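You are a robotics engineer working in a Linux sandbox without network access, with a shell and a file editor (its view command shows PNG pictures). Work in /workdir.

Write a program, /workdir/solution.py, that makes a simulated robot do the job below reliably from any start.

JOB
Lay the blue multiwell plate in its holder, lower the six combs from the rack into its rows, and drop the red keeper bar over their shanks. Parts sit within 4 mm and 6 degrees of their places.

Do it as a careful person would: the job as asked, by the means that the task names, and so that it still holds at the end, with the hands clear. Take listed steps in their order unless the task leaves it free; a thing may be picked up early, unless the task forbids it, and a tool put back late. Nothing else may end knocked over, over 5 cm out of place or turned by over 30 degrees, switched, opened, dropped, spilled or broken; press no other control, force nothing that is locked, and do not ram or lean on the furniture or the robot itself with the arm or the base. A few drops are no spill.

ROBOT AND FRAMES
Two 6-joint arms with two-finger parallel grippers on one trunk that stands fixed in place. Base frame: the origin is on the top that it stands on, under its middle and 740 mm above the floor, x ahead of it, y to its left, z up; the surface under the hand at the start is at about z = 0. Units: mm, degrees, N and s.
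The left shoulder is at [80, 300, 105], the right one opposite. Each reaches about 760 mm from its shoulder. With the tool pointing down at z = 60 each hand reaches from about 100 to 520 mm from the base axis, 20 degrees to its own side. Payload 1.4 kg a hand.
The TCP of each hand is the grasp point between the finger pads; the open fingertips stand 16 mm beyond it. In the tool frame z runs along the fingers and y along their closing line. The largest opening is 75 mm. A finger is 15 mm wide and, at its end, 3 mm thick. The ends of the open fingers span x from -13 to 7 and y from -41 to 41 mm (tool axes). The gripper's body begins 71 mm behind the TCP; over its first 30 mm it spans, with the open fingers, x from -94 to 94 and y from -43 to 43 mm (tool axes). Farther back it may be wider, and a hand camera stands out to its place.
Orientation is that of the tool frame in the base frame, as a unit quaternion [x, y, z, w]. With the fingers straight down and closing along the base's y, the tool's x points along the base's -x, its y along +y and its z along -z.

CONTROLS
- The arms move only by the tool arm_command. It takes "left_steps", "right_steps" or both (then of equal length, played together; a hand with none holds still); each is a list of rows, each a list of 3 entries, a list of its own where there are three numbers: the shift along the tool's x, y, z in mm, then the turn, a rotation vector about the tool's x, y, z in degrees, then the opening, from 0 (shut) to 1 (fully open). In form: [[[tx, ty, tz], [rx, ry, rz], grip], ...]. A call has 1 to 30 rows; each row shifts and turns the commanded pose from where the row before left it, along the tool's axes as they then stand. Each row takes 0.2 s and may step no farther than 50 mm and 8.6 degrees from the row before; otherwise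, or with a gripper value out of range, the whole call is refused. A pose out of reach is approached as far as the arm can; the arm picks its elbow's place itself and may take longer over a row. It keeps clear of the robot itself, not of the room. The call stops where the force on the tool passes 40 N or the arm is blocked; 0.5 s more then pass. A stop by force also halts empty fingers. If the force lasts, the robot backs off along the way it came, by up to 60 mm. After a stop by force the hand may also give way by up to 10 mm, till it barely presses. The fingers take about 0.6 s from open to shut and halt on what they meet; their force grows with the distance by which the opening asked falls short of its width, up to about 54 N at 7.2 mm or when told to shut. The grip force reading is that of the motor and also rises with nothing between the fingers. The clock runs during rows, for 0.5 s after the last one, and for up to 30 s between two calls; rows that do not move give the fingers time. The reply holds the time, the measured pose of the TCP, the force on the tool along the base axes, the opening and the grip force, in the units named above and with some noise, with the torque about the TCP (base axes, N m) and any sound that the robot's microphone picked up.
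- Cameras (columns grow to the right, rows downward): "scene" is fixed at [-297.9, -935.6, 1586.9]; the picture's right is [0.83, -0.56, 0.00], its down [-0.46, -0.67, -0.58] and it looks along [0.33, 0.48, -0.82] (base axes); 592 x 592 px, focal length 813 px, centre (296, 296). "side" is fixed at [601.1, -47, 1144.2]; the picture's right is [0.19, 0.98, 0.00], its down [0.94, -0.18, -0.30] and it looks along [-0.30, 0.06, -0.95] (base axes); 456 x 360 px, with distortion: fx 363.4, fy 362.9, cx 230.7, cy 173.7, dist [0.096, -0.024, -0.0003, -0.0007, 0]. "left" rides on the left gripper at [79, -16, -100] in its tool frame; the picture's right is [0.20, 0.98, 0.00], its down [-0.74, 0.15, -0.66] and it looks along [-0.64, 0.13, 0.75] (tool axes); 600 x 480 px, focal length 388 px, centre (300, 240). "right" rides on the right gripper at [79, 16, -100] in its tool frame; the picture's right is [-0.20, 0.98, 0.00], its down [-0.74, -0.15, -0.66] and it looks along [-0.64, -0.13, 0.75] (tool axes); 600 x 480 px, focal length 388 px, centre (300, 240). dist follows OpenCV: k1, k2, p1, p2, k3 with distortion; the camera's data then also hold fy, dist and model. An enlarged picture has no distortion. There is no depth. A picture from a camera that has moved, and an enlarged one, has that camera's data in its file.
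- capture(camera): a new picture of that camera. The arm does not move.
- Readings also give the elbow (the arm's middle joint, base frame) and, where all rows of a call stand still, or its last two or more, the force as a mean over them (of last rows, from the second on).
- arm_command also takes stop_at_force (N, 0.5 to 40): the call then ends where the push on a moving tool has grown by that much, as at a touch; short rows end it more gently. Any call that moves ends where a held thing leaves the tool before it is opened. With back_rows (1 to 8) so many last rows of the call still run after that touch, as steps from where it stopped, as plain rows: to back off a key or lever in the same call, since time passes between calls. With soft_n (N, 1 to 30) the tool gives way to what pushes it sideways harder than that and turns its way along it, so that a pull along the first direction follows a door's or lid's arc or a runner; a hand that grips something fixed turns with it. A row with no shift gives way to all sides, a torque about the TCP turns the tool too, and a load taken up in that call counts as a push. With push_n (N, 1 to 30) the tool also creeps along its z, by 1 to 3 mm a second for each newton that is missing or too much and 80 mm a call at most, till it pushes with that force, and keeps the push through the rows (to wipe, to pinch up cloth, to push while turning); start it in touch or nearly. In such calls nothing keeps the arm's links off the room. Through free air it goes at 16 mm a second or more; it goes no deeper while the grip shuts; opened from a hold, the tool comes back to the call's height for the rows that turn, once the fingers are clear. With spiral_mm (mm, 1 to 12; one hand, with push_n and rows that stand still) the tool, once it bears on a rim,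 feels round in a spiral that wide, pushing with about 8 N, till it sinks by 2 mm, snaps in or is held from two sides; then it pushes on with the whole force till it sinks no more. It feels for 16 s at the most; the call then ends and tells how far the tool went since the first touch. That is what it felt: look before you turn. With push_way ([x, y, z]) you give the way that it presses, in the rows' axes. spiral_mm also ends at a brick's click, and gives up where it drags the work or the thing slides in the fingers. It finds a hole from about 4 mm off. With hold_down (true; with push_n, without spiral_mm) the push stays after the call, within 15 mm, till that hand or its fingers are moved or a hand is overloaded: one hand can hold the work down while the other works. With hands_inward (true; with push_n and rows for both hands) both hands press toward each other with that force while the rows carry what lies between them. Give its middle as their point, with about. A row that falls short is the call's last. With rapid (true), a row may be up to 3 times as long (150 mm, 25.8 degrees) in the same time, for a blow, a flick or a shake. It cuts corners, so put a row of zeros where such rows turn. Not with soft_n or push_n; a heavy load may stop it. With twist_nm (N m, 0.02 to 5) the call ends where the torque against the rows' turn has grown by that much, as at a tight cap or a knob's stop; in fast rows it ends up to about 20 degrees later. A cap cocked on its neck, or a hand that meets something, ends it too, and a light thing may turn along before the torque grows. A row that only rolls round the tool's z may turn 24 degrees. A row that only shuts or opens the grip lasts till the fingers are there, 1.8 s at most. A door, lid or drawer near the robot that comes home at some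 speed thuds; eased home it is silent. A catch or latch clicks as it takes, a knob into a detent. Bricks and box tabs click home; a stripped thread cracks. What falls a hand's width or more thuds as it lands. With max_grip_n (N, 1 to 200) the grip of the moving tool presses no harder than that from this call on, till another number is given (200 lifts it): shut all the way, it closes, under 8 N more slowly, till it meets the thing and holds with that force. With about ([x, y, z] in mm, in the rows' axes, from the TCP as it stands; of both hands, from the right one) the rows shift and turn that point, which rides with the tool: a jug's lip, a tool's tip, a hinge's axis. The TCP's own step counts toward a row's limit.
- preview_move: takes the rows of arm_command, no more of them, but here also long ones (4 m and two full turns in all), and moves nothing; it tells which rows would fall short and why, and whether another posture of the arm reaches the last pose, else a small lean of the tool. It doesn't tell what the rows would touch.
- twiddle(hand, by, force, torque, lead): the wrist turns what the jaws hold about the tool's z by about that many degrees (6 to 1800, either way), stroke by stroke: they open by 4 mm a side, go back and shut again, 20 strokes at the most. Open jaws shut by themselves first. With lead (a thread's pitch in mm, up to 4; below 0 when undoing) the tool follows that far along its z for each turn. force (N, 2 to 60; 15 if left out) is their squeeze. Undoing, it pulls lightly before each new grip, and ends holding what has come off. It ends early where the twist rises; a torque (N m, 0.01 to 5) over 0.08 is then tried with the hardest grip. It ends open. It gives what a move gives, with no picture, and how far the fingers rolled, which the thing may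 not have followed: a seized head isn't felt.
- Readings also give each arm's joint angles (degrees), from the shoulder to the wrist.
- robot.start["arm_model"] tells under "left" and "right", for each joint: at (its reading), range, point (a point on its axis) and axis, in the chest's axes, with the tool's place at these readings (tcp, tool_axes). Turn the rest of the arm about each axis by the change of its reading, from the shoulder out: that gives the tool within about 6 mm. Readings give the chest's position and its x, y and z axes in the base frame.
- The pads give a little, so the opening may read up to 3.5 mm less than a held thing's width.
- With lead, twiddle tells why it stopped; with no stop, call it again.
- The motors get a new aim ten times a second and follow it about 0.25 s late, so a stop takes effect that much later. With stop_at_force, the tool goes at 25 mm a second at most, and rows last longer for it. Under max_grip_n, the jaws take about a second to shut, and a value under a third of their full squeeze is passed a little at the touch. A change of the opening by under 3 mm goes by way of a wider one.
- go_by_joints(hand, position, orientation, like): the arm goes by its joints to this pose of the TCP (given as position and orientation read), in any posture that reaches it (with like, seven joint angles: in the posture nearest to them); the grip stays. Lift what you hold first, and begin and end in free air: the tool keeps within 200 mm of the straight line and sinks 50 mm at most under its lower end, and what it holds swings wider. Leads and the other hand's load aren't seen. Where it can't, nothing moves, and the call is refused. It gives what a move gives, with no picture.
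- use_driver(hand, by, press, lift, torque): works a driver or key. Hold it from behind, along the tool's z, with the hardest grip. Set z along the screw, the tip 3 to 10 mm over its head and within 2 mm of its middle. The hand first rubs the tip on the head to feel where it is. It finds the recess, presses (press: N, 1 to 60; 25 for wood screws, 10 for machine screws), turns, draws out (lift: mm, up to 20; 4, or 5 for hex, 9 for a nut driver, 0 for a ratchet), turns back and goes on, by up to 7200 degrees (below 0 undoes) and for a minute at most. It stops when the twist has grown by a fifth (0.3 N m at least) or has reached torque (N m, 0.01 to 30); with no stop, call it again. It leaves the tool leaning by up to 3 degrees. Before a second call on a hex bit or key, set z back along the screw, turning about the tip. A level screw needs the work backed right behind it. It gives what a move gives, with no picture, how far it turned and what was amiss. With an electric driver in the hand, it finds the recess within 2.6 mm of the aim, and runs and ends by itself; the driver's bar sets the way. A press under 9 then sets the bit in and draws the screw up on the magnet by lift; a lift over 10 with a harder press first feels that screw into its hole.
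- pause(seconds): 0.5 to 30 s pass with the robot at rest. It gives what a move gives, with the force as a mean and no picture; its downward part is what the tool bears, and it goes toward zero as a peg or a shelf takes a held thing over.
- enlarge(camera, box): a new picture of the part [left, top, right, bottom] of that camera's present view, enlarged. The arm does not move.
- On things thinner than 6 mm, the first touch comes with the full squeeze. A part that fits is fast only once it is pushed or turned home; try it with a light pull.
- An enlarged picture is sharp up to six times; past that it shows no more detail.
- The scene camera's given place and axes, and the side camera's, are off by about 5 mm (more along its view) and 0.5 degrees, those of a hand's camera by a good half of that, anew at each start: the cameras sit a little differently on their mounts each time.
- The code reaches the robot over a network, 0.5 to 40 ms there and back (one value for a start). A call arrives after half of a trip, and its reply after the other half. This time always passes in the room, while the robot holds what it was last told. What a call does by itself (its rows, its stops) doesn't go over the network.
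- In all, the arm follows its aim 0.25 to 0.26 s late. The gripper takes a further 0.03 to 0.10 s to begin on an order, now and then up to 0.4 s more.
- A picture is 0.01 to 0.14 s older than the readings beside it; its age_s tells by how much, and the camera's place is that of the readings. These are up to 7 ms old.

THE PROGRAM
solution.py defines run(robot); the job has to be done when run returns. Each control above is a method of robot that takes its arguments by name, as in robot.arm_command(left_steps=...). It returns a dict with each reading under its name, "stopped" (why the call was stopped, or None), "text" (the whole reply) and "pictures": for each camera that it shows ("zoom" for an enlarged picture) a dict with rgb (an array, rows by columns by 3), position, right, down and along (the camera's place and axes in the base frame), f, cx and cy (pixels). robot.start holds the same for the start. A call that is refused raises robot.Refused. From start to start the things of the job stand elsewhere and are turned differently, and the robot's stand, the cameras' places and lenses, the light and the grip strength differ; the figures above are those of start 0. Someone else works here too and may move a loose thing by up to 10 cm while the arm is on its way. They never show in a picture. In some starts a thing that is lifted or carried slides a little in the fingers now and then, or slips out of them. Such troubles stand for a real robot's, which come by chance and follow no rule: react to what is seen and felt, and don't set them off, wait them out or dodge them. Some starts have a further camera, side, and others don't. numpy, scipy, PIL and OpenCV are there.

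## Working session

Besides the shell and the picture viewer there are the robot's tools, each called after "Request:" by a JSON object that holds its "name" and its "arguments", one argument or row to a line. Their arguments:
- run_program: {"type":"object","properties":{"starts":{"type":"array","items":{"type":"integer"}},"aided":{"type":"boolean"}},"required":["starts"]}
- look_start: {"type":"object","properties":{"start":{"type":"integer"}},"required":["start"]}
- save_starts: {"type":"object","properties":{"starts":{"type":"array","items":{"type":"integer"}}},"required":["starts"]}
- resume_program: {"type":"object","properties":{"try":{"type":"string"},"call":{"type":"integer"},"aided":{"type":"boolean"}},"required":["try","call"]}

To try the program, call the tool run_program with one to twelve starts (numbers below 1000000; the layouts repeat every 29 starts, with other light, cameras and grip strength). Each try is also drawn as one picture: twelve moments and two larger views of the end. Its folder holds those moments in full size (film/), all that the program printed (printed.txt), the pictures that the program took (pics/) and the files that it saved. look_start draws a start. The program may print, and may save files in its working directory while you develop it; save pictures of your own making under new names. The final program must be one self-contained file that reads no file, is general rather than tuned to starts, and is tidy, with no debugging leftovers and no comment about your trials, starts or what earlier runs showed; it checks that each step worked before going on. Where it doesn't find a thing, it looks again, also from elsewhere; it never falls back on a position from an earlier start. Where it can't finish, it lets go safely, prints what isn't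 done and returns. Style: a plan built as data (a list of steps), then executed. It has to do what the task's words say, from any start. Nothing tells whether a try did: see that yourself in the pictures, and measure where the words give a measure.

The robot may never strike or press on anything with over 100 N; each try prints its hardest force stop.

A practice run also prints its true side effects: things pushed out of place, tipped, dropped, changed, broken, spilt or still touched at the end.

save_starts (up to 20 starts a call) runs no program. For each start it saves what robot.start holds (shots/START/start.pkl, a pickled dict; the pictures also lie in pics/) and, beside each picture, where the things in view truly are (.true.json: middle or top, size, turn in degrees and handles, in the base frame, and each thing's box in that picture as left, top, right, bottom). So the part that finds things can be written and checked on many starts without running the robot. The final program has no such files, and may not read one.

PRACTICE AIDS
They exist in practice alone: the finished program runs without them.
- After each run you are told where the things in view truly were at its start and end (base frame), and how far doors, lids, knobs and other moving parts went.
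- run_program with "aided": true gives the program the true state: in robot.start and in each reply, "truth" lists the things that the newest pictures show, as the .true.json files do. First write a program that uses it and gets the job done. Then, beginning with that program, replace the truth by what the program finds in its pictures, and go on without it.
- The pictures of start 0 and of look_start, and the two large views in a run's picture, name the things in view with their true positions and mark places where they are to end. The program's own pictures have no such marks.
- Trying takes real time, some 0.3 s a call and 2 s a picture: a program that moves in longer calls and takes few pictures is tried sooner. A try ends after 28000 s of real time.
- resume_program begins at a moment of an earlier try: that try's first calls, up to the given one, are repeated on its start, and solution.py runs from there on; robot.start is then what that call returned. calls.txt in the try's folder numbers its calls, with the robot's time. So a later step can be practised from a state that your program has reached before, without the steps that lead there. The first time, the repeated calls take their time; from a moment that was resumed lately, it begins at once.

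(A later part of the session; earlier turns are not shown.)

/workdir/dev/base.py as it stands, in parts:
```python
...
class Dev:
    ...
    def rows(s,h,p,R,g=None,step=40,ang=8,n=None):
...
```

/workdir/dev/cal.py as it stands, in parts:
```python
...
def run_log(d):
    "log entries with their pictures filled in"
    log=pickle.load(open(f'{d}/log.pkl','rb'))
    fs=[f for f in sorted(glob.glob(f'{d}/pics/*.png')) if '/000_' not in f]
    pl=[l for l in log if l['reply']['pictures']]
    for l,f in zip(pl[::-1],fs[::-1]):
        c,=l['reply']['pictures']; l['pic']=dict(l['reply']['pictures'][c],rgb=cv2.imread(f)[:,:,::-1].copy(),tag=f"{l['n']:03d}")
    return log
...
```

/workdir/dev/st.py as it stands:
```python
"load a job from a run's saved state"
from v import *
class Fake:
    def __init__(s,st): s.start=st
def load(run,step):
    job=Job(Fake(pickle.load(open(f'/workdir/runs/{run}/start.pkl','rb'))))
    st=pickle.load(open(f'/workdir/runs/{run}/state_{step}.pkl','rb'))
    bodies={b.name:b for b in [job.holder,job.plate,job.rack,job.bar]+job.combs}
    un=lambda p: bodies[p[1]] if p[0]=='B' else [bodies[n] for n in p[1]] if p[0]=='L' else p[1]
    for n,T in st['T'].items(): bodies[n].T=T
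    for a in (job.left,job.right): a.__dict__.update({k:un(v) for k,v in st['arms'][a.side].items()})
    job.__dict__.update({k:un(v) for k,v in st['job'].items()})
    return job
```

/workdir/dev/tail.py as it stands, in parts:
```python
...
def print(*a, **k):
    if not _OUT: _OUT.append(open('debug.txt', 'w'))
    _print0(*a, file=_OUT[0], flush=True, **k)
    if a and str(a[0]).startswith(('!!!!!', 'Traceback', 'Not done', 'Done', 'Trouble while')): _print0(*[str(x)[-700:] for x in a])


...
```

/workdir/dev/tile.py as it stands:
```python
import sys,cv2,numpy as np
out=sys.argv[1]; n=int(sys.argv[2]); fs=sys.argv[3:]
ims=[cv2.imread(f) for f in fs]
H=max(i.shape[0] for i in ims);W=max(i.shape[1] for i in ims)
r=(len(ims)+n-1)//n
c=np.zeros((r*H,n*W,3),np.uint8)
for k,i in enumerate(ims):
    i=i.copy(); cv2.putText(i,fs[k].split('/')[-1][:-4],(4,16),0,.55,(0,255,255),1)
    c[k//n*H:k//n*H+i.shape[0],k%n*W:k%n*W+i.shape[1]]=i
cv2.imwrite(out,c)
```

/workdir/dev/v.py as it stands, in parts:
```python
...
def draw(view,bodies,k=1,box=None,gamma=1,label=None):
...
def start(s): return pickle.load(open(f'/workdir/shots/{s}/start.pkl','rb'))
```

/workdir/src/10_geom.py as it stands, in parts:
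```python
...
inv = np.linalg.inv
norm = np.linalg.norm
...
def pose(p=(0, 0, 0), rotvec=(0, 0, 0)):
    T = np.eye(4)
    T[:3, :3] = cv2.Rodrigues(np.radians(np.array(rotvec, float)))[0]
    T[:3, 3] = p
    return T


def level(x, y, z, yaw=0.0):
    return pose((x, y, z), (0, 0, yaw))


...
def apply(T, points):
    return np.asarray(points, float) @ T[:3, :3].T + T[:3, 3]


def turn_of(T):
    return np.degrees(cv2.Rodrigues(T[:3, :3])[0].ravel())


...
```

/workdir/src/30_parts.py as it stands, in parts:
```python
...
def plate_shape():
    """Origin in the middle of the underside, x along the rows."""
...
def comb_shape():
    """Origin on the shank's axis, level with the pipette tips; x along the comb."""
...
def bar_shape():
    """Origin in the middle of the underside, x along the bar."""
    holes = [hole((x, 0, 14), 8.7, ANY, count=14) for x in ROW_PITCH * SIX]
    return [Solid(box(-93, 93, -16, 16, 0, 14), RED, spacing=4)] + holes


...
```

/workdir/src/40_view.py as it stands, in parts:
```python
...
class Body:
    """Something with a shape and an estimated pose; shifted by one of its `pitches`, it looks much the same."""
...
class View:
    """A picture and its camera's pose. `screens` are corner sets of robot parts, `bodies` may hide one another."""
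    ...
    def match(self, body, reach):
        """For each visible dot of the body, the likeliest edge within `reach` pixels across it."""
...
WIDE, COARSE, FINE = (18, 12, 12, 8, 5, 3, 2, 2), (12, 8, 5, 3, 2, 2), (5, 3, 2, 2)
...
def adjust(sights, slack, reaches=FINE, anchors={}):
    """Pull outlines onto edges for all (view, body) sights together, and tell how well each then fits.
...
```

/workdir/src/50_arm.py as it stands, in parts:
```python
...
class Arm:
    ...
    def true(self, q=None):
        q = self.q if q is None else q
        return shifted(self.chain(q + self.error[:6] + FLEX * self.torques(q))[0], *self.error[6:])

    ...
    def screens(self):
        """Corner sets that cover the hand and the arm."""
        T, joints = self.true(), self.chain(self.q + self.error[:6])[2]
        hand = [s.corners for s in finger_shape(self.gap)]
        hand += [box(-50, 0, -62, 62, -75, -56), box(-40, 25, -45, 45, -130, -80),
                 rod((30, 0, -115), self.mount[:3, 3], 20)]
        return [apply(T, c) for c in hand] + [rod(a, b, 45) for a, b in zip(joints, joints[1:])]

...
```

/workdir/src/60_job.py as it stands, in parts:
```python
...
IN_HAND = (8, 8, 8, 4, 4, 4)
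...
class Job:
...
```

View /workdir/v/a.jpg

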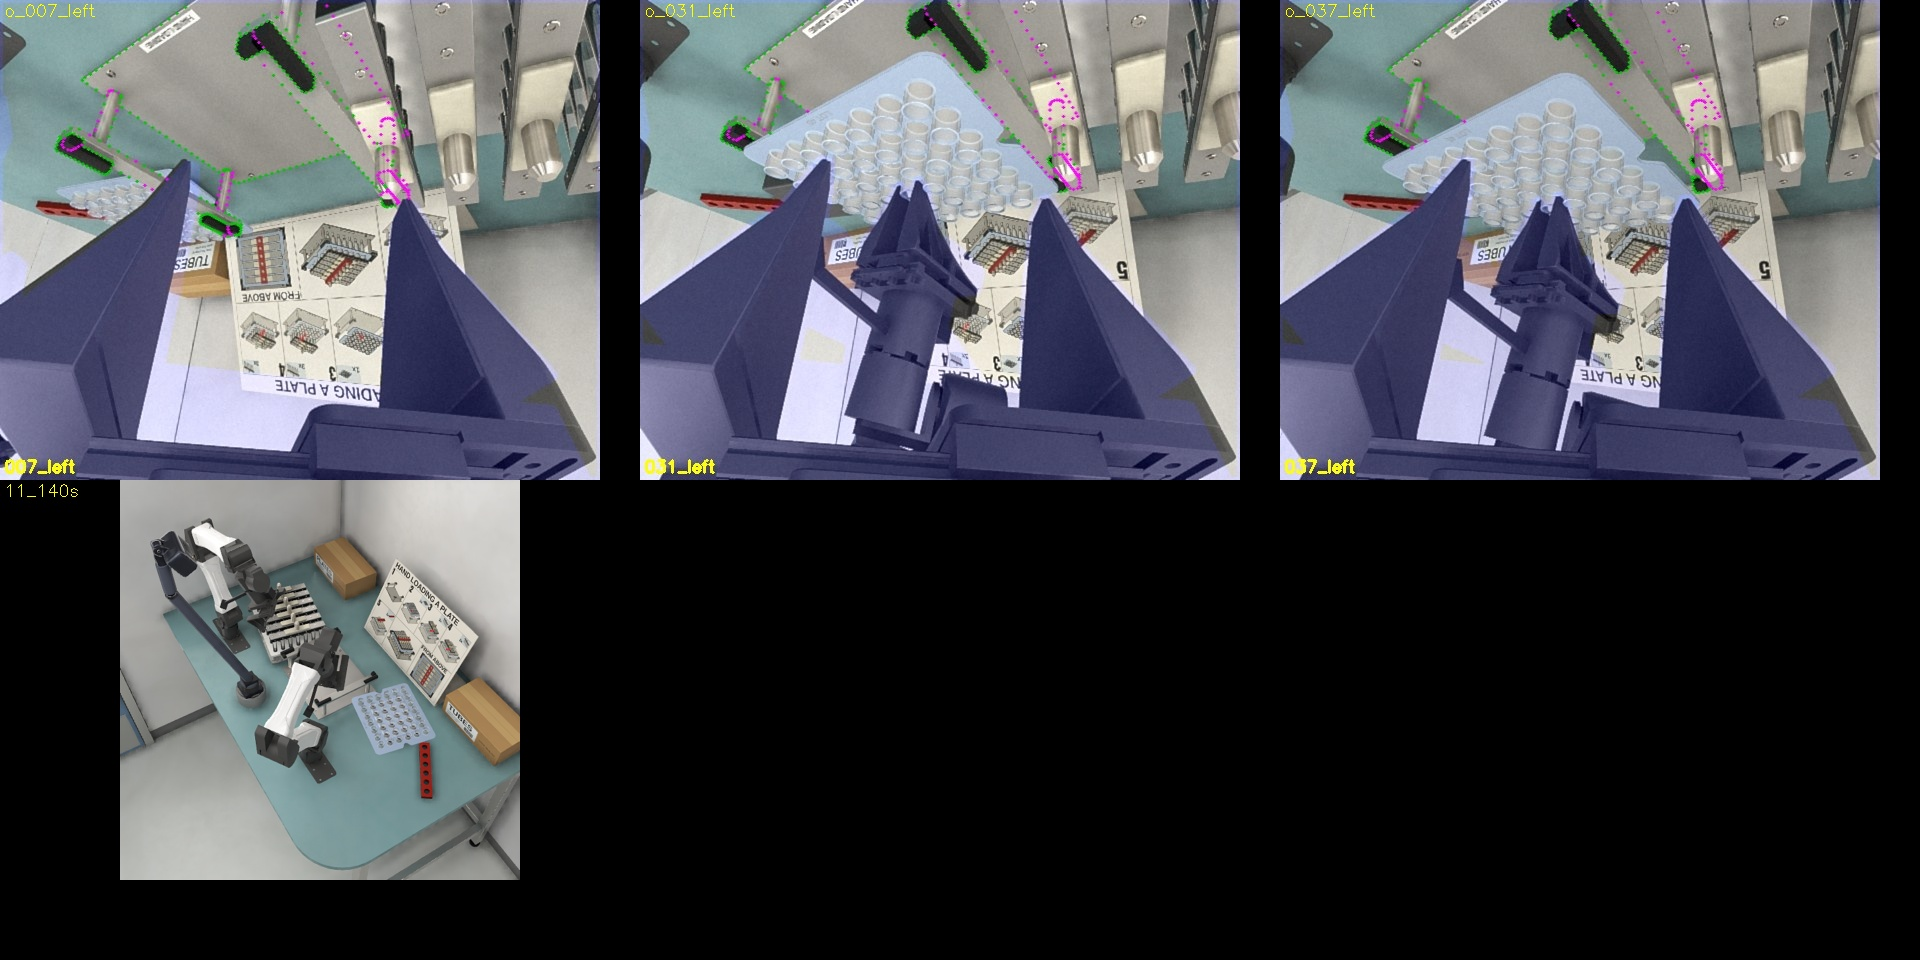

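```bash
cd /workdir/dev && cat > holdset.py <<'EOF'
"collect own-camera pictures of held parts from logged runs"
from cal import *
from st import load
import re,sys
out=[]
for d in sorted(glob.glob('/workdir/runs/01[4-9]_start*')):
    run=d.split('/')[-1]
    if not os.path.exists(d+'/state_2.pkl'): continue
    log=run_log(d); by={e['n']:e for e in log}
    st=pickle.load(open(d+'/state_2.pkl','rb'))
    job=Job(type('F',(),dict(start=pickle.load(open(d+'/start.pkl','rb'))))())
    arms={'l':job.left,'r':job.right}
    for a in arms.values(): a.mount=st['arms'][a.side]['mount'][1]
    lastT={}; held={}; gap={}
    for line in open(d+'/debug.txt'):
        m=re.match(r'      (comb \d|plate|keeper bar) \[(\S+) (\S+) (\S+) \| (\S+) (\S+) (\S+)\]',line)
        if m:
            v=[float(x) for x in m.groups()[1:]]; lastT[m[1]]=level(*v[:3],v[5])@pose(rotvec=(v[3],v[4],0)); last=m[1]; continue
        m=re.match(r'\s*(\d+) t=\S+ ([lr]) at',line)
        if m:
            e=by[int(m[1])]; a=arms[m[2]]; rows=e['args'][a.side+'_steps']
            if 'arm' not in e: continue
            a.q,a.error,a.weight=e['arm']['q'],e['arm']['error'],e['arm']['weight']; a.gap=e['reply'][a.side+'_finger_gap']
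            if rows[-1][2]==0 and m[2] not in held: held[m[2]]=(last,inv(a.true())@lastT[last],int(m[1]))
            if rows[-1][2]>0: held.pop(m[2],None)
            continue
        m=re.match(r'   fit (\d+)_(left|right): (comb \d|plate|keeper bar) \d+/\S+ \| cam $',line.rstrip('\n'))
        if m and m[2][0] in held and held[m[2][0]][0]==m[3] and 'pic' in by[int(m[1])]:
            e=by[int(m[1])]; a=arms[m[2][0]]
            ts=[t for t in e['reply'].get('truth') or [] if m[3].split()[0] in t['name'] and 'case' not in t['name']]
            T=a.true(); P=T@held[m[2][0]][1]
            t=min(ts,key=lambda t:norm(apply(P,(0,0,70))-t['centre'])) if ts else None
            pic=dict(e['pic']); pic.pop('rgb')
            f=f'/workdir/v/hold/{run}_{m[1]}.png'; os.makedirs('/workdir/v/hold',exist_ok=True); cv2.imwrite(f,e['pic']['rgb'][:,:,::-1])
            out.append(dict(run=run,n=int(m[1]),name=m[3],take=held[m[2][0]][2],held=held[m[2][0]][1],T=T,mount=a.mount,gap=a.gap,pic=pic,file=f,truth=t,screens=a.screens()[:4]))
pickle.dump(out,open('/workdir/v/hold.pkl','wb')); print(len(out))
EOF
python holdset.py; python - <<'EOF'
import pickle,collections
o=pickle.load(open('/workdir/v/hold.pkl','rb'))
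print(collections.Counter(x['name'][:4] for x in o)); print(o[5]['truth'])
EOF
```

```text
903
Counter({'comb': 700, 'plat': 122, 'keep': 81})
{'name': 'slim pipette comb', 'centre': [382.0, -25.0, 177.0], 'size': [198.0, 24.0, 146.0], 'yaw': -90.0, 'tilt': 0, 'foot_top_z': [104.0, 251.0], 'handles': [[382.0, -24.0, 232.0]]}
```

```bash
cd /workdir/dev && cat > h1.py <<'EOF'
from v import *
np.set_printoptions(suppress=True,precision=1,linewidth=200)
S=pickle.load(open('/workdir/v/hold.pkl','rb'))
shapes={'comb':comb_shape(),'plat':plate_shape(),'keep':bar_shape()}
def case(x):
    pic=dict(x['pic'],rgb=cv2.imread(x['file'])[:,:,::-1].copy())
    view=View(pic,x['mount'],[apply(inv(x['T']),c) for c in x['screens']])
    return view,Body(x['name'],shapes[x['name'][:4]],x['held'])
def slide(A,B):
    D=B@inv(A); return np.r_[D[:3,3],turn_of(D)]
def tight(H,s):
    R=H[:3,:3]; r=H[:3,3]
    ax=np.array([(0,1,0),R[:,2],np.cross((0,1,0),R[:,2])],float)
    J=np.c_[np.eye(6,3)*s[:3],np.r_[np.radians(np.cross(ax,r)).T,ax.T]*s[3:]]
    return J@J.T
if __name__=='__main__':
    res=[]
    for x in S:
        v,b=case(x)
        f,=adjust([(v,b)],{b:IN_HAND},WIDE); T1=b.T
        b.T=x['held']; g,=adjust([(v,b)],{b:tight(x['held'],np.array((4,.7,4,2,1.5,.7)))},WIDE)
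        res.append((f.share,f.hits,slide(x['held'],T1),g.share,g.hits,slide(x['held'],b.T),T1,b.T))
    pickle.dump(res,open('/workdir/v/h1.pkl','wb'))
EOF
time OMP_NUM_THREADS=1 python h1.py; cat > h2.py <<'EOF'
from h1 import *
R=pickle.load(open('/workdir/v/h1.pkl','rb'))
for k in ('comb','plat','keep'):
    I=[i for i,x in enumerate(S) if x['name'][:4]==k]
    for nm,o in (('iso',0),('tight',3)):
        sh=np.array([R[i][o] for i in I]); d=np.array([R[i][o+2] for i in I])
        print(k,nm,'share pct',np.percentile(sh,[0,2,10,50,90]).round(2).tolist(),'median',np.median(d,0),'p90',np.percentile(np.abs(d),90,0),'max',np.abs(d).max(0))
seen=set()
for x,r in zip(S,R):
    if (np.abs(r[2])>(5,3,5,5,5,5)).any() or (np.abs(r[5])>(5,3,5,5,5,5)).any() or r[3]<.55:
        key=(x['run'],x['take'])
        if key in seen: continue
        seen.add(key)
        print(x['run'],x['n'],x['n']-x['take'],x['name'],f'{r[0]:.2f}',r[2],f'{r[3]:.2f}',r[5],'tilt',x['truth'] and x['truth']['tilt'])
EOF
python h2.py
```

```text
comb iso share pct [0.1, 0.53, 0.73, 0.8, 0.85] median [ 0.  -0.5  1.2 -0.1 -0.1 -0. ] p90 [1.  1.1 3.1 1.4 0.5 1.9] max [ 6.2  9.2 18.3  8.8  5.5  6.3]
comb tight share pct [0.1, 0.45, 0.73, 0.81, 0.85] median [ 0.  -0.4  1.2 -0.  -0.1 -0. ] p90 [0.9 1.  3.  1.1 0.5 1.6] max [ 4.9  2.6 11.2  3.2  3.9  5.1]
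plat iso share pct [0.59, 0.61, 0.66, 0.7, 0.73] median [ 0.4  0.   0.1 -0.  -0.  -0. ] p90 [1.  0.6 0.8 0.2 0.2 0.3] max [2.  1.1 2.9 0.5 4.8 0.3]
plat tight share pct [0.6, 0.61, 0.66, 0.7, 0.73] median [ 0.4  0.   0.1 -0.  -0.  -0. ] p90 [1.  0.5 0.8 0.2 0.2 0.3] max [2.  1.1 2.9 0.4 4.7 0.3]
keep iso share pct [0.23, 0.39, 0.76, 0.9, 0.96] median [-0.  -0.2  0.5  0.  -0.1 -0.1] p90 [1.6 1.1 4.8 1.3 0.5 0.7] max [11.4  1.8 13.1  3.1  1.2  1.9]
keep tight share pct [0.22, 0.36, 0.76, 0.9, 0.95] median [-0.1 -0.2  0.5  0.  -0.1 -0.1] p90 [1.5 1.1 4.8 0.5 0.6 0.4] max [11.   1.7 12.   0.8  1.3  0.9]
014_start0 136 4 comb 2 0.68 [-0.7  0.1  7.  -1.9 -0.2 -3.1] 0.68 [-0.7  0.1  6.9 -1.9 -0.2 -3. ] tilt 1
014_start2 280 2 keeper bar 0.49 [-10.6  -0.2  11.3  -1.   -0.1   0.8] 0.52 [-11.    0.2  11.1  -0.2  -0.7   0.1] tilt 0
014_start4 64 4 comb 1 0.77 [ 1.7 -0.7  5.8  0.6 -0.3  0.2] 0.77 [ 1.7 -0.7  5.8  0.6 -0.3  0.2] tilt 1
014_start6 270 4 keeper bar 0.48 [-11.4  -1.3  13.1  -1.2  -0.4   0.7] 0.48 [-10.5  -0.8  12.   -0.2  -0.7  -0. ] tilt 1
015_start0 70 19 comb 1 0.78 [-0.1 -1.2  3.5 -2.   0.1 -2.6] 0.71 [-0.7 -0.8  5.6 -1.6 -0.3 -2.5] tilt 0
015_start0 210 5 comb 5 0.19 [  4.6  -6.6 -15.8  -7.9   4.4  -4.2] 0.11 [-0.   0.2  1.  -0.9  0.6 -1. ] tilt 1
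015_start17 152 12 comb 3 0.66 [  5.2  -3.2 -12.3  -6.    0.7  -2.9] 0.68 [ 1.9 -0.5 -0.4 -2.9 -0.2 -4.1] tilt 0
015_start17 181 2 comb 4 0.10 [-5.2  1.5  4.8 -0.1 -0.5 -1. ] 0.10 [-3.9 -0.  -0.1 -0.7 -0.7 -0.5] tilt 2
015_start17 305 5 keeper bar 0.23 [ 2.2 -0.6 -3.5 -2.3  1.1  1.5] 0.22 [ 1.9  0.2 -3.9  0.1  1.1  0.2] tilt 0
015_start19 73 2 comb 1 0.62 [ 3.2 -4.6 -1.9 -2.3  5.5  2.1] 0.59 [ 1.1 -2.6 -0.2  0.6  2.6 -1. ] tilt 2
015_start19 114 2 comb 2 0.76 [-1.9  1.3  5.1 -0.2  1.4 -0.1] 0.71 [-1.8  1.2  4.8 -0.2  1.4  0. ] tilt 1
015_start3 126 2 comb 3 0.77 [ 0.3  1.1  6.9 -0.   0.   0.9] 0.74 [ 0.5  0.9  5.7 -0.1  0.1  0.9] tilt 1
015_start4 61 4 comb 1 0.77 [ 4.1 -0.5  5.3  0.5  0.2  0.4] 0.79 [ 3.6 -0.5  5.9  0.5  0.4  0.3] tilt 1
016_start31 256 4 comb 5 0.22 [ 3.6 -0.7 -8.7 -2.6  1.8 -4. ] 0.18 [ 2.8  0.1 -5.3 -1.6  1.1 -3. ] tilt 1
016_start31 302 4 comb 6 0.20 [ 2.5 -0.5  3.3 -0.7  4.3  1. ] 0.22 [ 3.2 -0.2  3.3  0.1  3.9  1.9] tilt 1
016_start34 112 10 comb 2 0.78 [-0.1 -0.1  5.2 -1.6 -0.4 -2.8] 0.85 [ 0.5 -0.6  2.8 -2.   0.  -2.9] tilt 0
016_start34 182 4 comb 4 0.66 [ 2.6 -1.2 -1.6 -3.8 -0.5 -4.9] 0.41 [ 1.5  0.2  0.  -3.   0.5 -4.9] tilt 1
016_start40 220 11 comb 5 0.75 [-0.1 -0.4  4.8 -2.3 -0.2 -2.8] 0.76 [-0.1 -0.3  5.  -2.2 -0.3 -2.8] tilt 0
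016_start40 256 4 comb 6 0.71 [-0.5  0.1  5.3 -1.  -0.5 -1.6] 0.72 [-0.5  0.   5.3 -1.1 -0.5 -1.6] tilt 1
real	1m20.887s
user	1m9.495s
sys	0m11.311s
```

```bash
cd /workdir/dev && cat > h3.py <<'EOF'
from h1 import *
R=pickle.load(open('/workdir/v/h1.pkl','rb'))
ims=[];seen=set()
for x,r in zip(S,R):
    if r[3]<.66 and x['name']!='plate' or (x['run']=='016_start7' and x['name']=='comb 2') or abs(r[5][4])>3:
        key=(x['run'],x['take'])
        if key in seen and x['run']!='016_start7': continue
        seen.add(key)
        v,b=case(x); H=x['held']; tried=[]
        t0=time.time()
        for drop in (0,5,10,15):
            for roll in (0,-6,6):
                b.T=pose(rotvec=(0,roll,0))@H@pose((0,0,-drop))
                f,=adjust([(v,b)],{b:tight(b.T,np.array((4,.7,4,2,2,1)))},WIDE)
                tried.append((f.share,f.merit,f.hits,drop,roll,b.T))
        tried.sort(key=lambda t:-t[1]); s=tried[0]; b.T=s[5]
        print(x['run'],x['n'],x['name'],f'{r[0]:.2f} {r[3]:.2f} ->',f'{s[0]:.2f}',s[2:5],slide(H,s[5]),'others',[f'{t[0]:.2f}' for t in tried[1:6]],f'{time.time()-t0:.1f}s')
        ims.append(draw(v,[b],box=(130,0,500,300),label=f"{x['run']} {x['n']}"))
while len(ims)%5: ims.append(ims[0]*0)
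cv2.imwrite('/workdir/v/a.jpg',np.vstack([np.hstack(ims[i:i+5]) for i in range(0,len(ims),5)]))
EOF
OMP_NUM_THREADS=1 python h3.py
```

```text
014_start2 280 keeper bar 0.49 0.52 -> 0.93 (122, 5, -6) [ 2.8  0.2  4.  -0.2 -0.8  0.1] others ['0.93', '0.92', '0.92', '0.92', '0.51'] 0.1s
014_start6 270 keeper bar 0.48 0.48 -> 0.99 (132, 5, 6) [ 3.1 -0.9  5.  -0.3 -0.7  0.1] others ['0.98', '0.98', '0.98', '0.98', '0.48'] 0.1s
015_start0 210 comb 5 0.19 0.11 -> 0.80 (164, 15, 0) [ 6.5 -1.1  9.3 -4.6  0.6 -6.8] others ['0.80', '0.78', '0.67', '0.55', '0.24'] 0.3s
015_start17 26 plate 0.73 0.72 -> 0.74 (181, 0, -6) [ 1.5 -0.6  2.9  0.1 -4.7  0.1] others ['0.73', '0.73', '0.72', '0.72', '0.72'] 0.3s
015_start17 181 comb 4 0.10 0.10 -> 0.10 (25, 0, 0) [-3.8 -0.1 -0.1 -0.7 -0.7 -0.4] others ['0.10', '0.09', '0.08', '0.07', '0.07'] 0.3s
015_start17 305 keeper bar 0.23 0.22 -> 0.97 (137, 5, 0) [ 4.   0.3  8.7  0.2 -0.4 -0. ] others ['0.96', '0.96', '0.95', '0.95', '0.49'] 0.1s
015_start19 73 comb 1 0.62 0.59 -> 0.61 (96, 10, 6) [ 0.3 -2.1  1.   1.3  1.5 -1.7] others ['0.60', '0.58', '0.54', '0.52', '0.51'] 0.3s
016_start31 256 comb 5 0.22 0.18 -> 0.80 (178, 10, -6) [ 1.8  0.3  4.6 -3.3 -0.3 -5.6] others ['0.80', '0.80', '0.74', '0.55', '0.49'] 0.3s
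016_start31 302 comb 6 0.20 0.22 -> 0.87 (235, 15, 6) [ 7.3  0.1 10.   2.3  0.5  2.1] others ['0.87', '0.86', '0.86', '0.85', '0.84'] 0.3s
016_start33 169 comb 4 0.67 0.65 -> 0.67 (171, 0, -6) [-0.7 -0.7  3.5  0.1 -0.9  0.7] others ['0.66', '0.67', '0.66', '0.66', '0.65'] 0.3s
016_start34 27 plate 0.76 0.76 -> 0.76 (189, 5, 0) [ 1.  -0.   1.5  0.2 -3.2 -0. ] others ['0.76', '0.76', '0.75', '0.75', '0.75'] 0.3s
016_start34 182 comb 4 0.66 0.41 -> 0.82 (194, 5, 0) [ 1.1 -0.3  3.2 -3.2 -0.4 -5.3] others ['0.82', '0.81', '0.80', '0.79', '0.53'] 0.3s
016_start7 57 comb 1 0.54 0.65 -> 0.65 (92, 0, 0) [-1.7 -0.3  2.   0.1 -0.6 -0.3] others ['0.62', '0.59', '0.55', '0.54', '0.45'] 0.3s
016_start7 59 comb 1 0.63 0.66 -> 0.65 (92, 0, 6) [-0.7 -0.2  1.1  0.2  0.  -0.6] others ['0.65', '0.64', '0.50', '0.50', '0.49'] 0.3s
016_start7 65 comb 1 0.64 0.66 -> 0.66 (93, 0, 0) [-1.2 -0.3  1.5  0.2 -0.5 -0.4] others ['0.61', '0.60', '0.56', '0.56', '0.55'] 0.3s
016_start7 90 comb 2 0.53 0.62 -> 0.58 (88, 0, 6) [ 2.2 -0.2 -1.2  0.1  6.  -0.4] others ['0.61', '0.53', '0.58', '0.55', '0.56'] 0.3s
016_start7 92 comb 2 0.70 0.69 -> 0.68 (93, 0, 0) [-1.2 -0.   2.7  0.5  0.7 -0.2] others ['0.62', '0.63', '0.58', '0.58', '0.49'] 0.3s
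016_start7 96 comb 2 0.60 0.66 -> 0.68 (95, 0, 0) [-1.3  0.1  2.7  0.8  0.6 -0.3] others ['0.66', '0.62', '0.58', '0.60', '0.49'] 0.3s
016_start7 98 comb 2 0.75 0.76 -> 0.76 (107, 0, 0) [-1.4  0.2  2.9  0.9  0.7 -0.4] others ['0.74', '0.74', '0.67', '0.65', '0.63'] 0.3s
```

View /workdir/v/a.jpg

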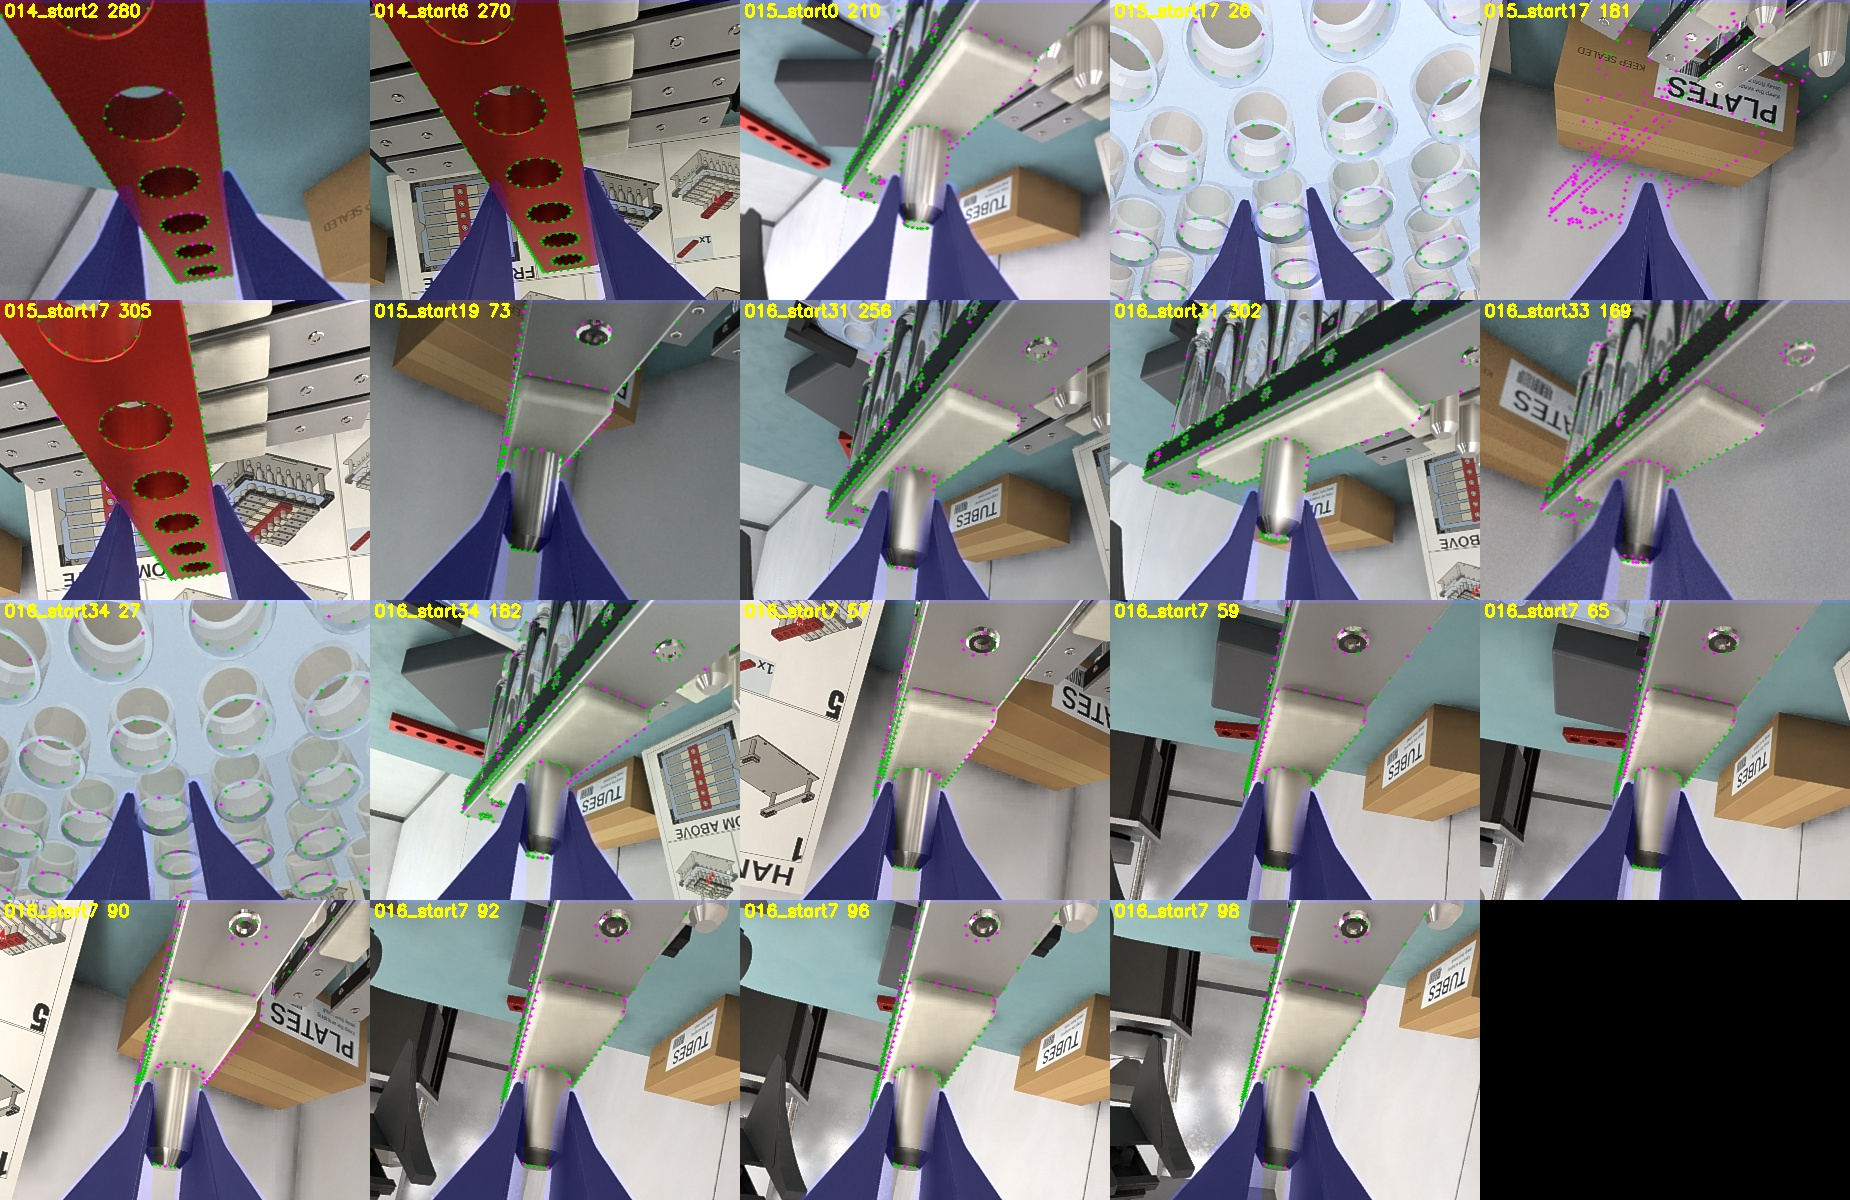

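```bash
cd /workdir/dev && cat > h4.py <<'EOF'
from h1 import *
import itertools
def hold(v,b,H):
    tried=[]
    for drop,spin in [(0,0)]+[(d,s) for d in (0,5,10,15) for s in (0,-6,6)][1:]:
        b.T=H@level(0,0,-drop,spin)
        f,=adjust([(v,b)],{b:tight(b.T,np.array((3,.7,3,1.2,3,.8)))},WIDE)
        tried.append((f.share-(.03 if tried else 0),f.share,b.T,len(tried)))
        if tried[0][0]>.75: break
    return max(tried,key=lambda t:t[0])[1:]
out=[]
for key,g in itertools.groupby(S,lambda x:(x['run'],x['take'])):
    g=list(g); H=H0=g[0]['held']; rows=[]; seen=set()
    for x in g:
        if x['n'] in seen: continue
        seen.add(x['n'])
        v,b=case(x); s,T,i=hold(v,b,H)
        if s>.5: H=T
        D=inv(H0)@T; p=apply(inv(H0),(0,0,0)); d=apply(D,p)-p; r=turn_of(D)
        rows.append((x['n']-x['take'],s,-d[2],r[2],np.hypot(*r[:2]),i))
    out.append((key,g[0]['name'],rows))
pickle.dump(out,open('/workdir/v/h4.pkl','wb'))
for key,name,rows in out:
    a=np.array(rows)
    if a[:,2].max()>4.8 or a[:,1].min()<.6 or a[:,4].max()>2.5 or abs(a[:,3]).max()>4.5:
        print(key[0],name,' '.join(f'+{n}:{s:.2f}/{d:.0f}mm/{z:.0f}°/{t:.0f}' for n,s,d,z,t,i in rows[:5]))
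print(len(out),'episodes; multi-start used',np.mean([r[5]>0 for o in out for r in o[2]]))
EOF
time OMP_NUM_THREADS=1 python h4.py
```

```text
014_start11 comb 4 +2:0.80/1mm/5°/0 +4:0.83/2mm/5°/0 +13:0.80/2mm/5°/0 +18:0.79/2mm/5°/0 +22:0.81/1mm/5°/0
014_start2 comb 6 +2:0.78/0mm/0°/0 +4:0.74/0mm/0°/0 +11:0.75/1mm/5°/0 +15:0.73/1mm/5°/0
014_start2 keeper bar +2:0.93/5mm/0°/1 +4:0.90/5mm/0°/1 +11:0.90/5mm/-0°/1
014_start4 comb 1 +2:0.74/1mm/0°/1 +4:0.77/5mm/-1°/0 +12:0.79/5mm/-1°/0
014_start6 keeper bar +2:0.92/1mm/-0°/0 +4:1.00/6mm/0°/1 +10:0.98/6mm/0°/1
015_start0 comb 5 +2:0.76/1mm/-0°/0 +5:0.82/11mm/8°/1 +12:0.77/12mm/8°/0 +20:0.78/11mm/8°/1 +25:0.75/11mm/8°/1
015_start13 comb 4 +2:0.84/1mm/1°/0 +4:0.84/1mm/1°/0 +10:0.82/1mm/1°/0 +14:0.81/1mm/1°/0 +19:0.85/2mm/4°/0
015_start17 plate +2:0.70/-0mm/-0°/0 +4:0.72/3mm/-0°/5 +12:0.72/3mm/0°/5 +16:0.70/3mm/0°/5
015_start17 comb 3 +2:0.82/0mm/0°/0 +4:0.80/2mm/5°/0 +12:0.82/2mm/5°/0 +17:0.81/2mm/5°/0
015_start17 comb 4 +2:0.10/-2mm/1°/1
015_start17 keeper bar +2:0.88/3mm/-0°/1 +5:0.98/10mm/-0°/1 +11:0.99/10mm/-0°/1
015_start19 comb 1 +2:0.57/1mm/0°/2 +4:0.57/2mm/0°/3 +10:0.50/2mm/1°/2 +17:0.50/2mm/1°/2
015_start3 comb 3 +2:0.76/5mm/-1°/1 +4:0.81/6mm/-1°/1 +13:0.78/8mm/-1°/0 +18:0.74/8mm/-1°/0 +27:0.73/8mm/-1°/0
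015_start4 comb 1 +2:0.74/2mm/-0°/1 +4:0.79/7mm/-1°/0 +11:0.80/7mm/-1°/0 +15:0.81/7mm/-1°/0 +21:0.81/7mm/-1°/0
016_start31 plate +2:0.72/0mm/-0°/0 +4:0.74/2mm/-0°/2 +12:0.69/2mm/0°/3 +20:0.64/2mm/0°/3
016_start31 comb 4 +2:0.78/-0mm/1°/0 +4:0.81/1mm/5°/0 +10:0.80/2mm/5°/0 +14:0.78/2mm/5°/0
016_start31 comb 5 +2:0.81/-0mm/0°/0 +4:0.80/5mm/7°/0 +10:0.79/5mm/7°/0 +16:0.83/4mm/7°/0 +23:0.79/4mm/7°/0
016_start31 comb 6 +2:0.84/0mm/0°/0 +4:0.86/12mm/-3°/1 +11:0.86/12mm/-3°/1 +15:0.86/12mm/-3°/1
016_start34 plate +2:0.73/-0mm/0°/0 +4:0.75/2mm/-0°/3 +9:0.69/2mm/0°/3 +14:0.71/2mm/0°/3
016_start34 comb 4 +2:0.82/1mm/0°/0 +4:0.82/3mm/6°/0 +10:0.82/3mm/6°/0
016_start34 keeper bar +2:0.92/1mm/0°/1 +5:0.91/5mm/0°/1 +11:0.92/5mm/0°/1 +16:0.91/5mm/0°/1 +21:0.93/5mm/-0°/1
239 episodes; multi-start used 0.023255813953488372
real	2m6.500s
user	1m53.333s
sys	0m12.984s
```

```bash
cd /workdir && cat dev/dry.py; grep -h -A12 -i "moved\|someone" runs/016_start32/printed.txt | head -20; for r in runs/01[456]_start*; do grep -h "seek rack" $r/debug.txt | awk -v r=$r '{printf "%s %s %s %s %s|", r, $6,$7,$8,$12}' | cut -c6-200 | awk -F'|' 'NF>2'; done
```

```text
"kinematic dry run with truth in place of perception"
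from v import *
import sys
def world(s):
    ts=truth(s); g=lambda w:named(ts,w)[0]
    p=g('multiwell'); b=g('keeper'); r=g('six-row')
    c=g('tube case')['centre']
    return dict(plate=facing(level(*p['centre'][:2],REST_Z,p['yaw']),-90),bar=level(*b['centre'][:2],0,b['yaw']),rack=facing(level(*r['centre'][:2],0,r['yaw']),0),
                holder=level(c[0]-330,c[1]+425,RAIL_Z))
class Fake:
    def __init__(s,st): s.start=st
def send(self,commands,**k):
    self.command=commands[-1]; self.q=self.aim; self.rows=getattr(self,'rows',0)+len(commands)
    LOG.append((self.side,self.true()))
def grip(self,o): self.opening=o
Arm.send=send; Arm.grip=grip
SEED=int(sys.argv[1]) if len(sys.argv)>1 else 0
def dry(s,W,rnd):
    job=Job(Fake(start(s)))
    if SEED:
        for a in (job.left,job.right): a.error=rnd.normal(0,READING_ERROR)
    class V: T=np.eye(4)
    job.survey.__func__.__globals__['adjust']=lambda *a:[Fit(0,0)]; job.hand_view=lambda arm: V(); job.calibrate=lambda *a:True; job.scene_view=lambda *a:V(); globals()['seek']=None; job.survey.__func__.__globals__['seek']=lambda *a:(None,Fit(0,0)); job.register=lambda *a,**k:True
    job.find=lambda arm,body,guess,span,*a,**k: facing(W[body.name.split()[-1]],yaw_of(guess))
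    def measure(arm,watcher,part): part.T=arm.true()@part.held
    job.measure=measure; job.check_hold=lambda *a:None; job.sits=lambda w,p,g:setattr(p,'T',g) or True
    take0=job.take
    def take(arm,part,*a,**k): arm.gap=part.width-1; take0(arm,part,*a,**k)
    job.take=take
    route0=job.route; info=[]
    def route(comb,end,grasp,m):
        r=route0(comb,end,grasp,m)
        if m: return r
        info.append((comb.name[-1],len(r) if r else None,round(yaw_of(grasp@pose(rotvec=(0,180,0)))),round(180-tilt_of(grasp)))); return r
    job.route=route
    steps=[job.clear_hands,job.survey,job.lay_plate]+[lambda i=i:job.lower_comb(i) for i in range(6)]+[job.drop_bar,job.clear_hands]
    for i,st in enumerate(steps):
        try: st()
        except Trouble as e: return f'step {i}: {e}',info
    return 'ok',info
if __name__=='__main__':
    from multiprocessing import Pool
    def one(s):
        global LOG; LOG=[]
        W=world(s); t=time.time(); rnd=np.random.default_rng(s+100*SEED)
        if SEED: W['bar']=level(*(W['bar'][:2,3]+rnd.uniform(-60,60,2)),0,rnd.uniform(0,180))
        r=dry(s,W,rnd)
        return f"{s} H{flat(W['holder']).round()[:2]} R{flat(W['rack']).round()} {r[0]} {' '.join(f'{a}:{b}/{c}/{d}' for a,b,c,d in r[1])} {time.time()-t:.0f}s"
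    with Pool(2) as p:
        for l in p.map(one,STARTS): print(l)
014_start0 [428.2 292.2 -1.4 1.7]|runs/014_start0 [427.6 291.0 -0.3 1.7]|runs/014_start0 [427.5 291.1 0.0 1.7]|runs/014_start0 [422.6 282.7 9.7 2.0]|runs/014_start0 [430.9 296.5 -6.2 1.2]|
014_start11 [376.3 268.6 -1.8 4.7]|runs/014_start11 [376.7 269.0 -2.0 4.6]|runs/014_start11 [374.5 263.7 1.2 4.6]|
014_start4 [293.6 334.8 -1.1 11.9]|runs/014_start4 [292.9 329.8 2.8 12.3]|
014_start8 [400.4 238.9 4.7 -0.4]|runs/014_start8 [400.5 291.8 -5.6 -0.8]|runs/014_start8 [407.7 285.3 -0.0 -1.7]|runs/014_start8 [403.2 291.7 -0.2 -0.5]|
015_start13 [396.4 267.1 -2.1 -24.7]|runs/015_start13 [396.2 266.0 -1.1 -24.8]|
015_start17 [292.7 289.1 0.5 -18.7]|runs/015_start17 [292.9 289.6 0.5 -18.8]|runs/015_start17 [293.5 289.7 -0.1 -18.7]|
015_start19 [315.9 292.0 1.4 28.5]|runs/015_start19 [315.8 293.2 -0.4 28.5]|
015_start4 [293.8 334.3 -0.8 12.0]|runs/015_start4 [291.0 322.2 9.6 11.8]|
015_start7 [318.0 277.3 0.5 15.8]|runs/015_start7 [319.1 280.4 -1.3 15.9]|runs/015_start7 [319.3 280.1 -1.0 15.9]|runs/015_start7 [319.3 280.2 -1.1 15.9]|
016_start16 [275.8 327.1 -4.2 -16.9]|runs/016_start16 [259.3 288.8 0.5 -16.3]|
016_start7 [327.7 244.5 -8.9 15.8]|runs/016_start7 [324.9 245.5 -6.7 15.8]|runs/016_start7 [325.3 245.5 -5.9 15.7]|
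```

```bash
cd /workdir/dev && cat > moves.py <<'EOF'
from v import *
import sys
for d in sorted(glob.glob('/workdir/runs/0*_start*')):
    if d.split('/')[-1][:3] not in sys.argv[1:] or not os.path.exists(d+'/log.pkl'): continue
    st=pickle.load(open(d+'/start.pkl','rb')); log=pickle.load(open(d+'/log.pkl','rb'))
    last={}; out=[]; grips=0
    for n,ts in [(0,st.get('truth') or [])]+[(e['n'],e['reply'].get('truth') or []) for e in log]:
        for t in ts:
            k=t['name']
            if 'comb' in k and 'rack' not in k: continue
            c=np.array(t.get('centre',t.get('top',(0,0,0))))
            if k in last and abs(c[2]-last[k][1][2])<4 and c[2]<70 and norm(c-last[k][1])>12: out.append(f"{k.split()[-1]} calls {last[k][0]}-{n} {last[k][1][:2]} {last[k][2]} -> {c[:2]} {t['yaw']} ({norm(c-last[k][1]):.0f} mm)")
            last[k]=(n,c,t.get('yaw'))
    if out: print(d.split('/')[-1],*out)
EOF
python moves.py 013 014 015 016
```

```text
013_start11 bar calls 220-221 [ 444. -514.] -85.0 -> [ 446. -590.] -86.0 (76 mm)
016_start16 bar calls 293-294 [ 228. -549.] -156.0 -> [ 281. -576.] -160.0 (59 mm)
016_start19 bar calls 275-276 [ 319. -509.] -113.0 -> [ 322. -600.] -117.0 (91 mm)
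016_start32 plate calls 99-100 [ 349. -357.] -101.0 -> [ 348. -335.] -101.0 (22 mm)
```

```bash
cd /workdir/dev && python - <<'EOF'
from v import *
for r in ('016_start32','016_start16','014_start8','015_start4'):
    d='/workdir/runs/'+r
    st=pickle.load(open(d+'/start.pkl','rb')); log=pickle.load(open(d+'/log.pkl','rb'))
    last=None
    print(r,'truth' in st)
    for n,ts in [(0,st.get('truth') or [])]+[(e['n'],e['reply'].get('truth') or []) for e in log]:
        for t in ts:
            if 'six-row' in t['name'] or 'rack' in t['name']:
                k=(t['name'],tuple(t['centre']),t['yaw'],t['tilt'])
                if k!=last: print('  ',n,k)
                last=k
EOF
head -12 /workdir/runs/016_start32/calls.txt | cut -c1-150
```

```text
016_start32 True
   0 ('six-row rack', (301.0, 240.0, 23.0), 5.0, 0)
   1 ('six-row rack', (300.0, 256.0, 39.0), 5.0, 3)
   2 ('six-row rack', (250.0, 191.0, 24.0), -11.0, 0)
016_start16 True
   0 ('six-row rack', (272.0, 291.0, 23.0), -16.0, 0)
014_start8 True
   0 ('six-row rack', (399.0, 289.0, 23.0), 0.0, 0)
015_start4 True
   0 ('six-row rack', (292.0, 327.0, 23.0), 12.0, 0)
1 2.5 s arm_command
2 5.5 s arm_command
3 8.0 s arm_command
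4 10.4 s arm_command
5 10.4 s enlarge
6 12.3 s arm_command
7 12.3 s capture
8 14.4 s arm_command
9 14.4 s capture
10 15.3 s enlarge
11 16.8 s arm_command
12 16.8 s enlarge
```

```bash
cd /workdir/runs/016_start32; head -8 debug.txt | cut -c1-170; cat printed.txt | tail -12 | cut -c1-250; python - <<'EOF'
import pickle
st=pickle.load(open('start.pkl','rb')); print(st['left_position'],st['left_orientation'],st['right_position'])
log=pickle.load(open('log.pkl','rb'))
for e in log[:2]: print(e['args'] and len(e['args']['left_steps']), e['reply']['text'][:600])
EOF
ls pics | head -5; ls film; python ../../dev/tile.py /workdir/v/a.jpg 3 pics/000_scene.png pics/000_left.png film/$(ls film | head -1)
```

```text
===== step 0 raise the hands (after call 0)
  1 t=2.5 l at [285.8 268.2 171.9] miss [ -2.6   9.1 -53.1   4.5  11.3   0.5] gap 68.6 F [1.8, -1.0, -36.3]  
  2 t=5.5 l at [150.3 115.7 227. ] miss [ 0.3  0.7  1.   0.3  0.2 -0.1] gap 75.0 F [0.9, -0.5, 0.2]  
  3 t=8.0 r at [ 296.2 -269.6  223.6] miss [ 0.2  0.4 -1.4  0.  -0.2 -0. ] gap 75.0 F [0.1, -0.5, -1.3]  
  4 t=10.4 r at [ 151.5 -205.8  223.8] miss [ 1.5 -0.8 -2.2  0.   0.2  0. ] gap 75.0 F [0.6, 0.4, 0.4]  
===== step 1 find the holder (after call 4)
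   seek holder in 005_zoom: 252/0.83 [261.0 -67.0 87.8 | -0.0 -0.6 0.6] off [-29.  -22.   11.8  -0.   -0.6   0.6] 0.6s
  6 t=12.3 l at [124.1 100.5 225.3] miss [-0.4  0.6 -0.7  0.1  0.2 -0.1] gap 75.0 F [1.4, 0.1, -0.6]  
!!!!! step 2 call 31: the holder isn't to be seen from the lookout
!!!!! step 2 call 37: the holder isn't to be seen from the lookout
!!!!! step 2 call 80: the holder isn't to be seen from the lookout
!!!!! step 2 call 92: the holder isn't to be seen from the lookout
Not done: lay the plate in its holder; lower comb 1 into its row; lower comb 2 into its row; lower comb 3 into its row; lower comb 4 into its row; lower comb 5 into its row; lower comb 6 into its row; drop the keeper bar over the shanks; take the han
[288.4, 259.1, 151.5] [-0.023, 1.0, 0.009, -0.002] [296.0, -270.0, 133.1]
8 time_s: 2.5
left_position: [285.8, 268.2, 171.9]
left_orientation: [-0.024, 0.998, 0.02, 0.054]
left_ft_force: [1.8, -1.0, -36.3]
left_ft_torque: [0.55, 0.54, 0.0]
left_finger_gap: 68.6
left_finger_force: 0.1
left_joint angles: [8.4, -4.5, 0.0, 97.4, 81.3, 93.4, 11.0]
left_elbow: [59.0, 300.0, 367.9]
right_position: [296.0, -270.1, 132.7]
right_orientation: [-0.015, 0.87, 0.066, 0.488]
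right_ft_force: [0.1, -0.7, -0.8]
right_ft_torque: [-0.02, -0.02, -0.03]
right_finger_gap: 75.0
right_finger_force: 0.1
right_joint angles: [3.3, -54.5, 0.0, 150.1, 25.4, 85.3, 3.8]
right_elbow: [-134.9, -310.9,
12 time_s: 5.5
left_position: [150.3, 115.7, 227.0]
left_orientation: [0.386, 0.886, -0.102, 0.235]
left_ft_force: [0.9, -0.5, 0.2]
left_ft_torque: [-0.03, 0.03, -0.01]
left_finger_gap: 75.0
left_finger_force: 0.1
left_joint angles: [68.5, -25.9, 0.0, 102.2, 75.7, 100.4, 18.8]
left_elbow: [24.9, 389.0, 343.0]
right_position: [296.0, -270.1, 132.7]
right_orientation: [-0.015, 0.87, 0.066, 0.488]
right_ft_force: [-0.6, 0.0, 0.6]
right_ft_torque: [-0.02, 0.0, 0.0]
right_finger_gap: 75.0
right_finger_force: 0.0
right_joint angles: [3.3, -54.5, 0.0, 150.1, 25.4, 85.3, 3.8]
right_elbow: [-134.9, -310.9
000_left.json
000_left.png
000_right.json
000_right.png
000_scene.json
00_0s.png
01_12s.png
02_27s.png
03_38s.png
04_49s.png
05_61s.png
06_74s.png
07_88s.png
08_100s.png
09_112s.png
10_127s.png
11_140s.png
```

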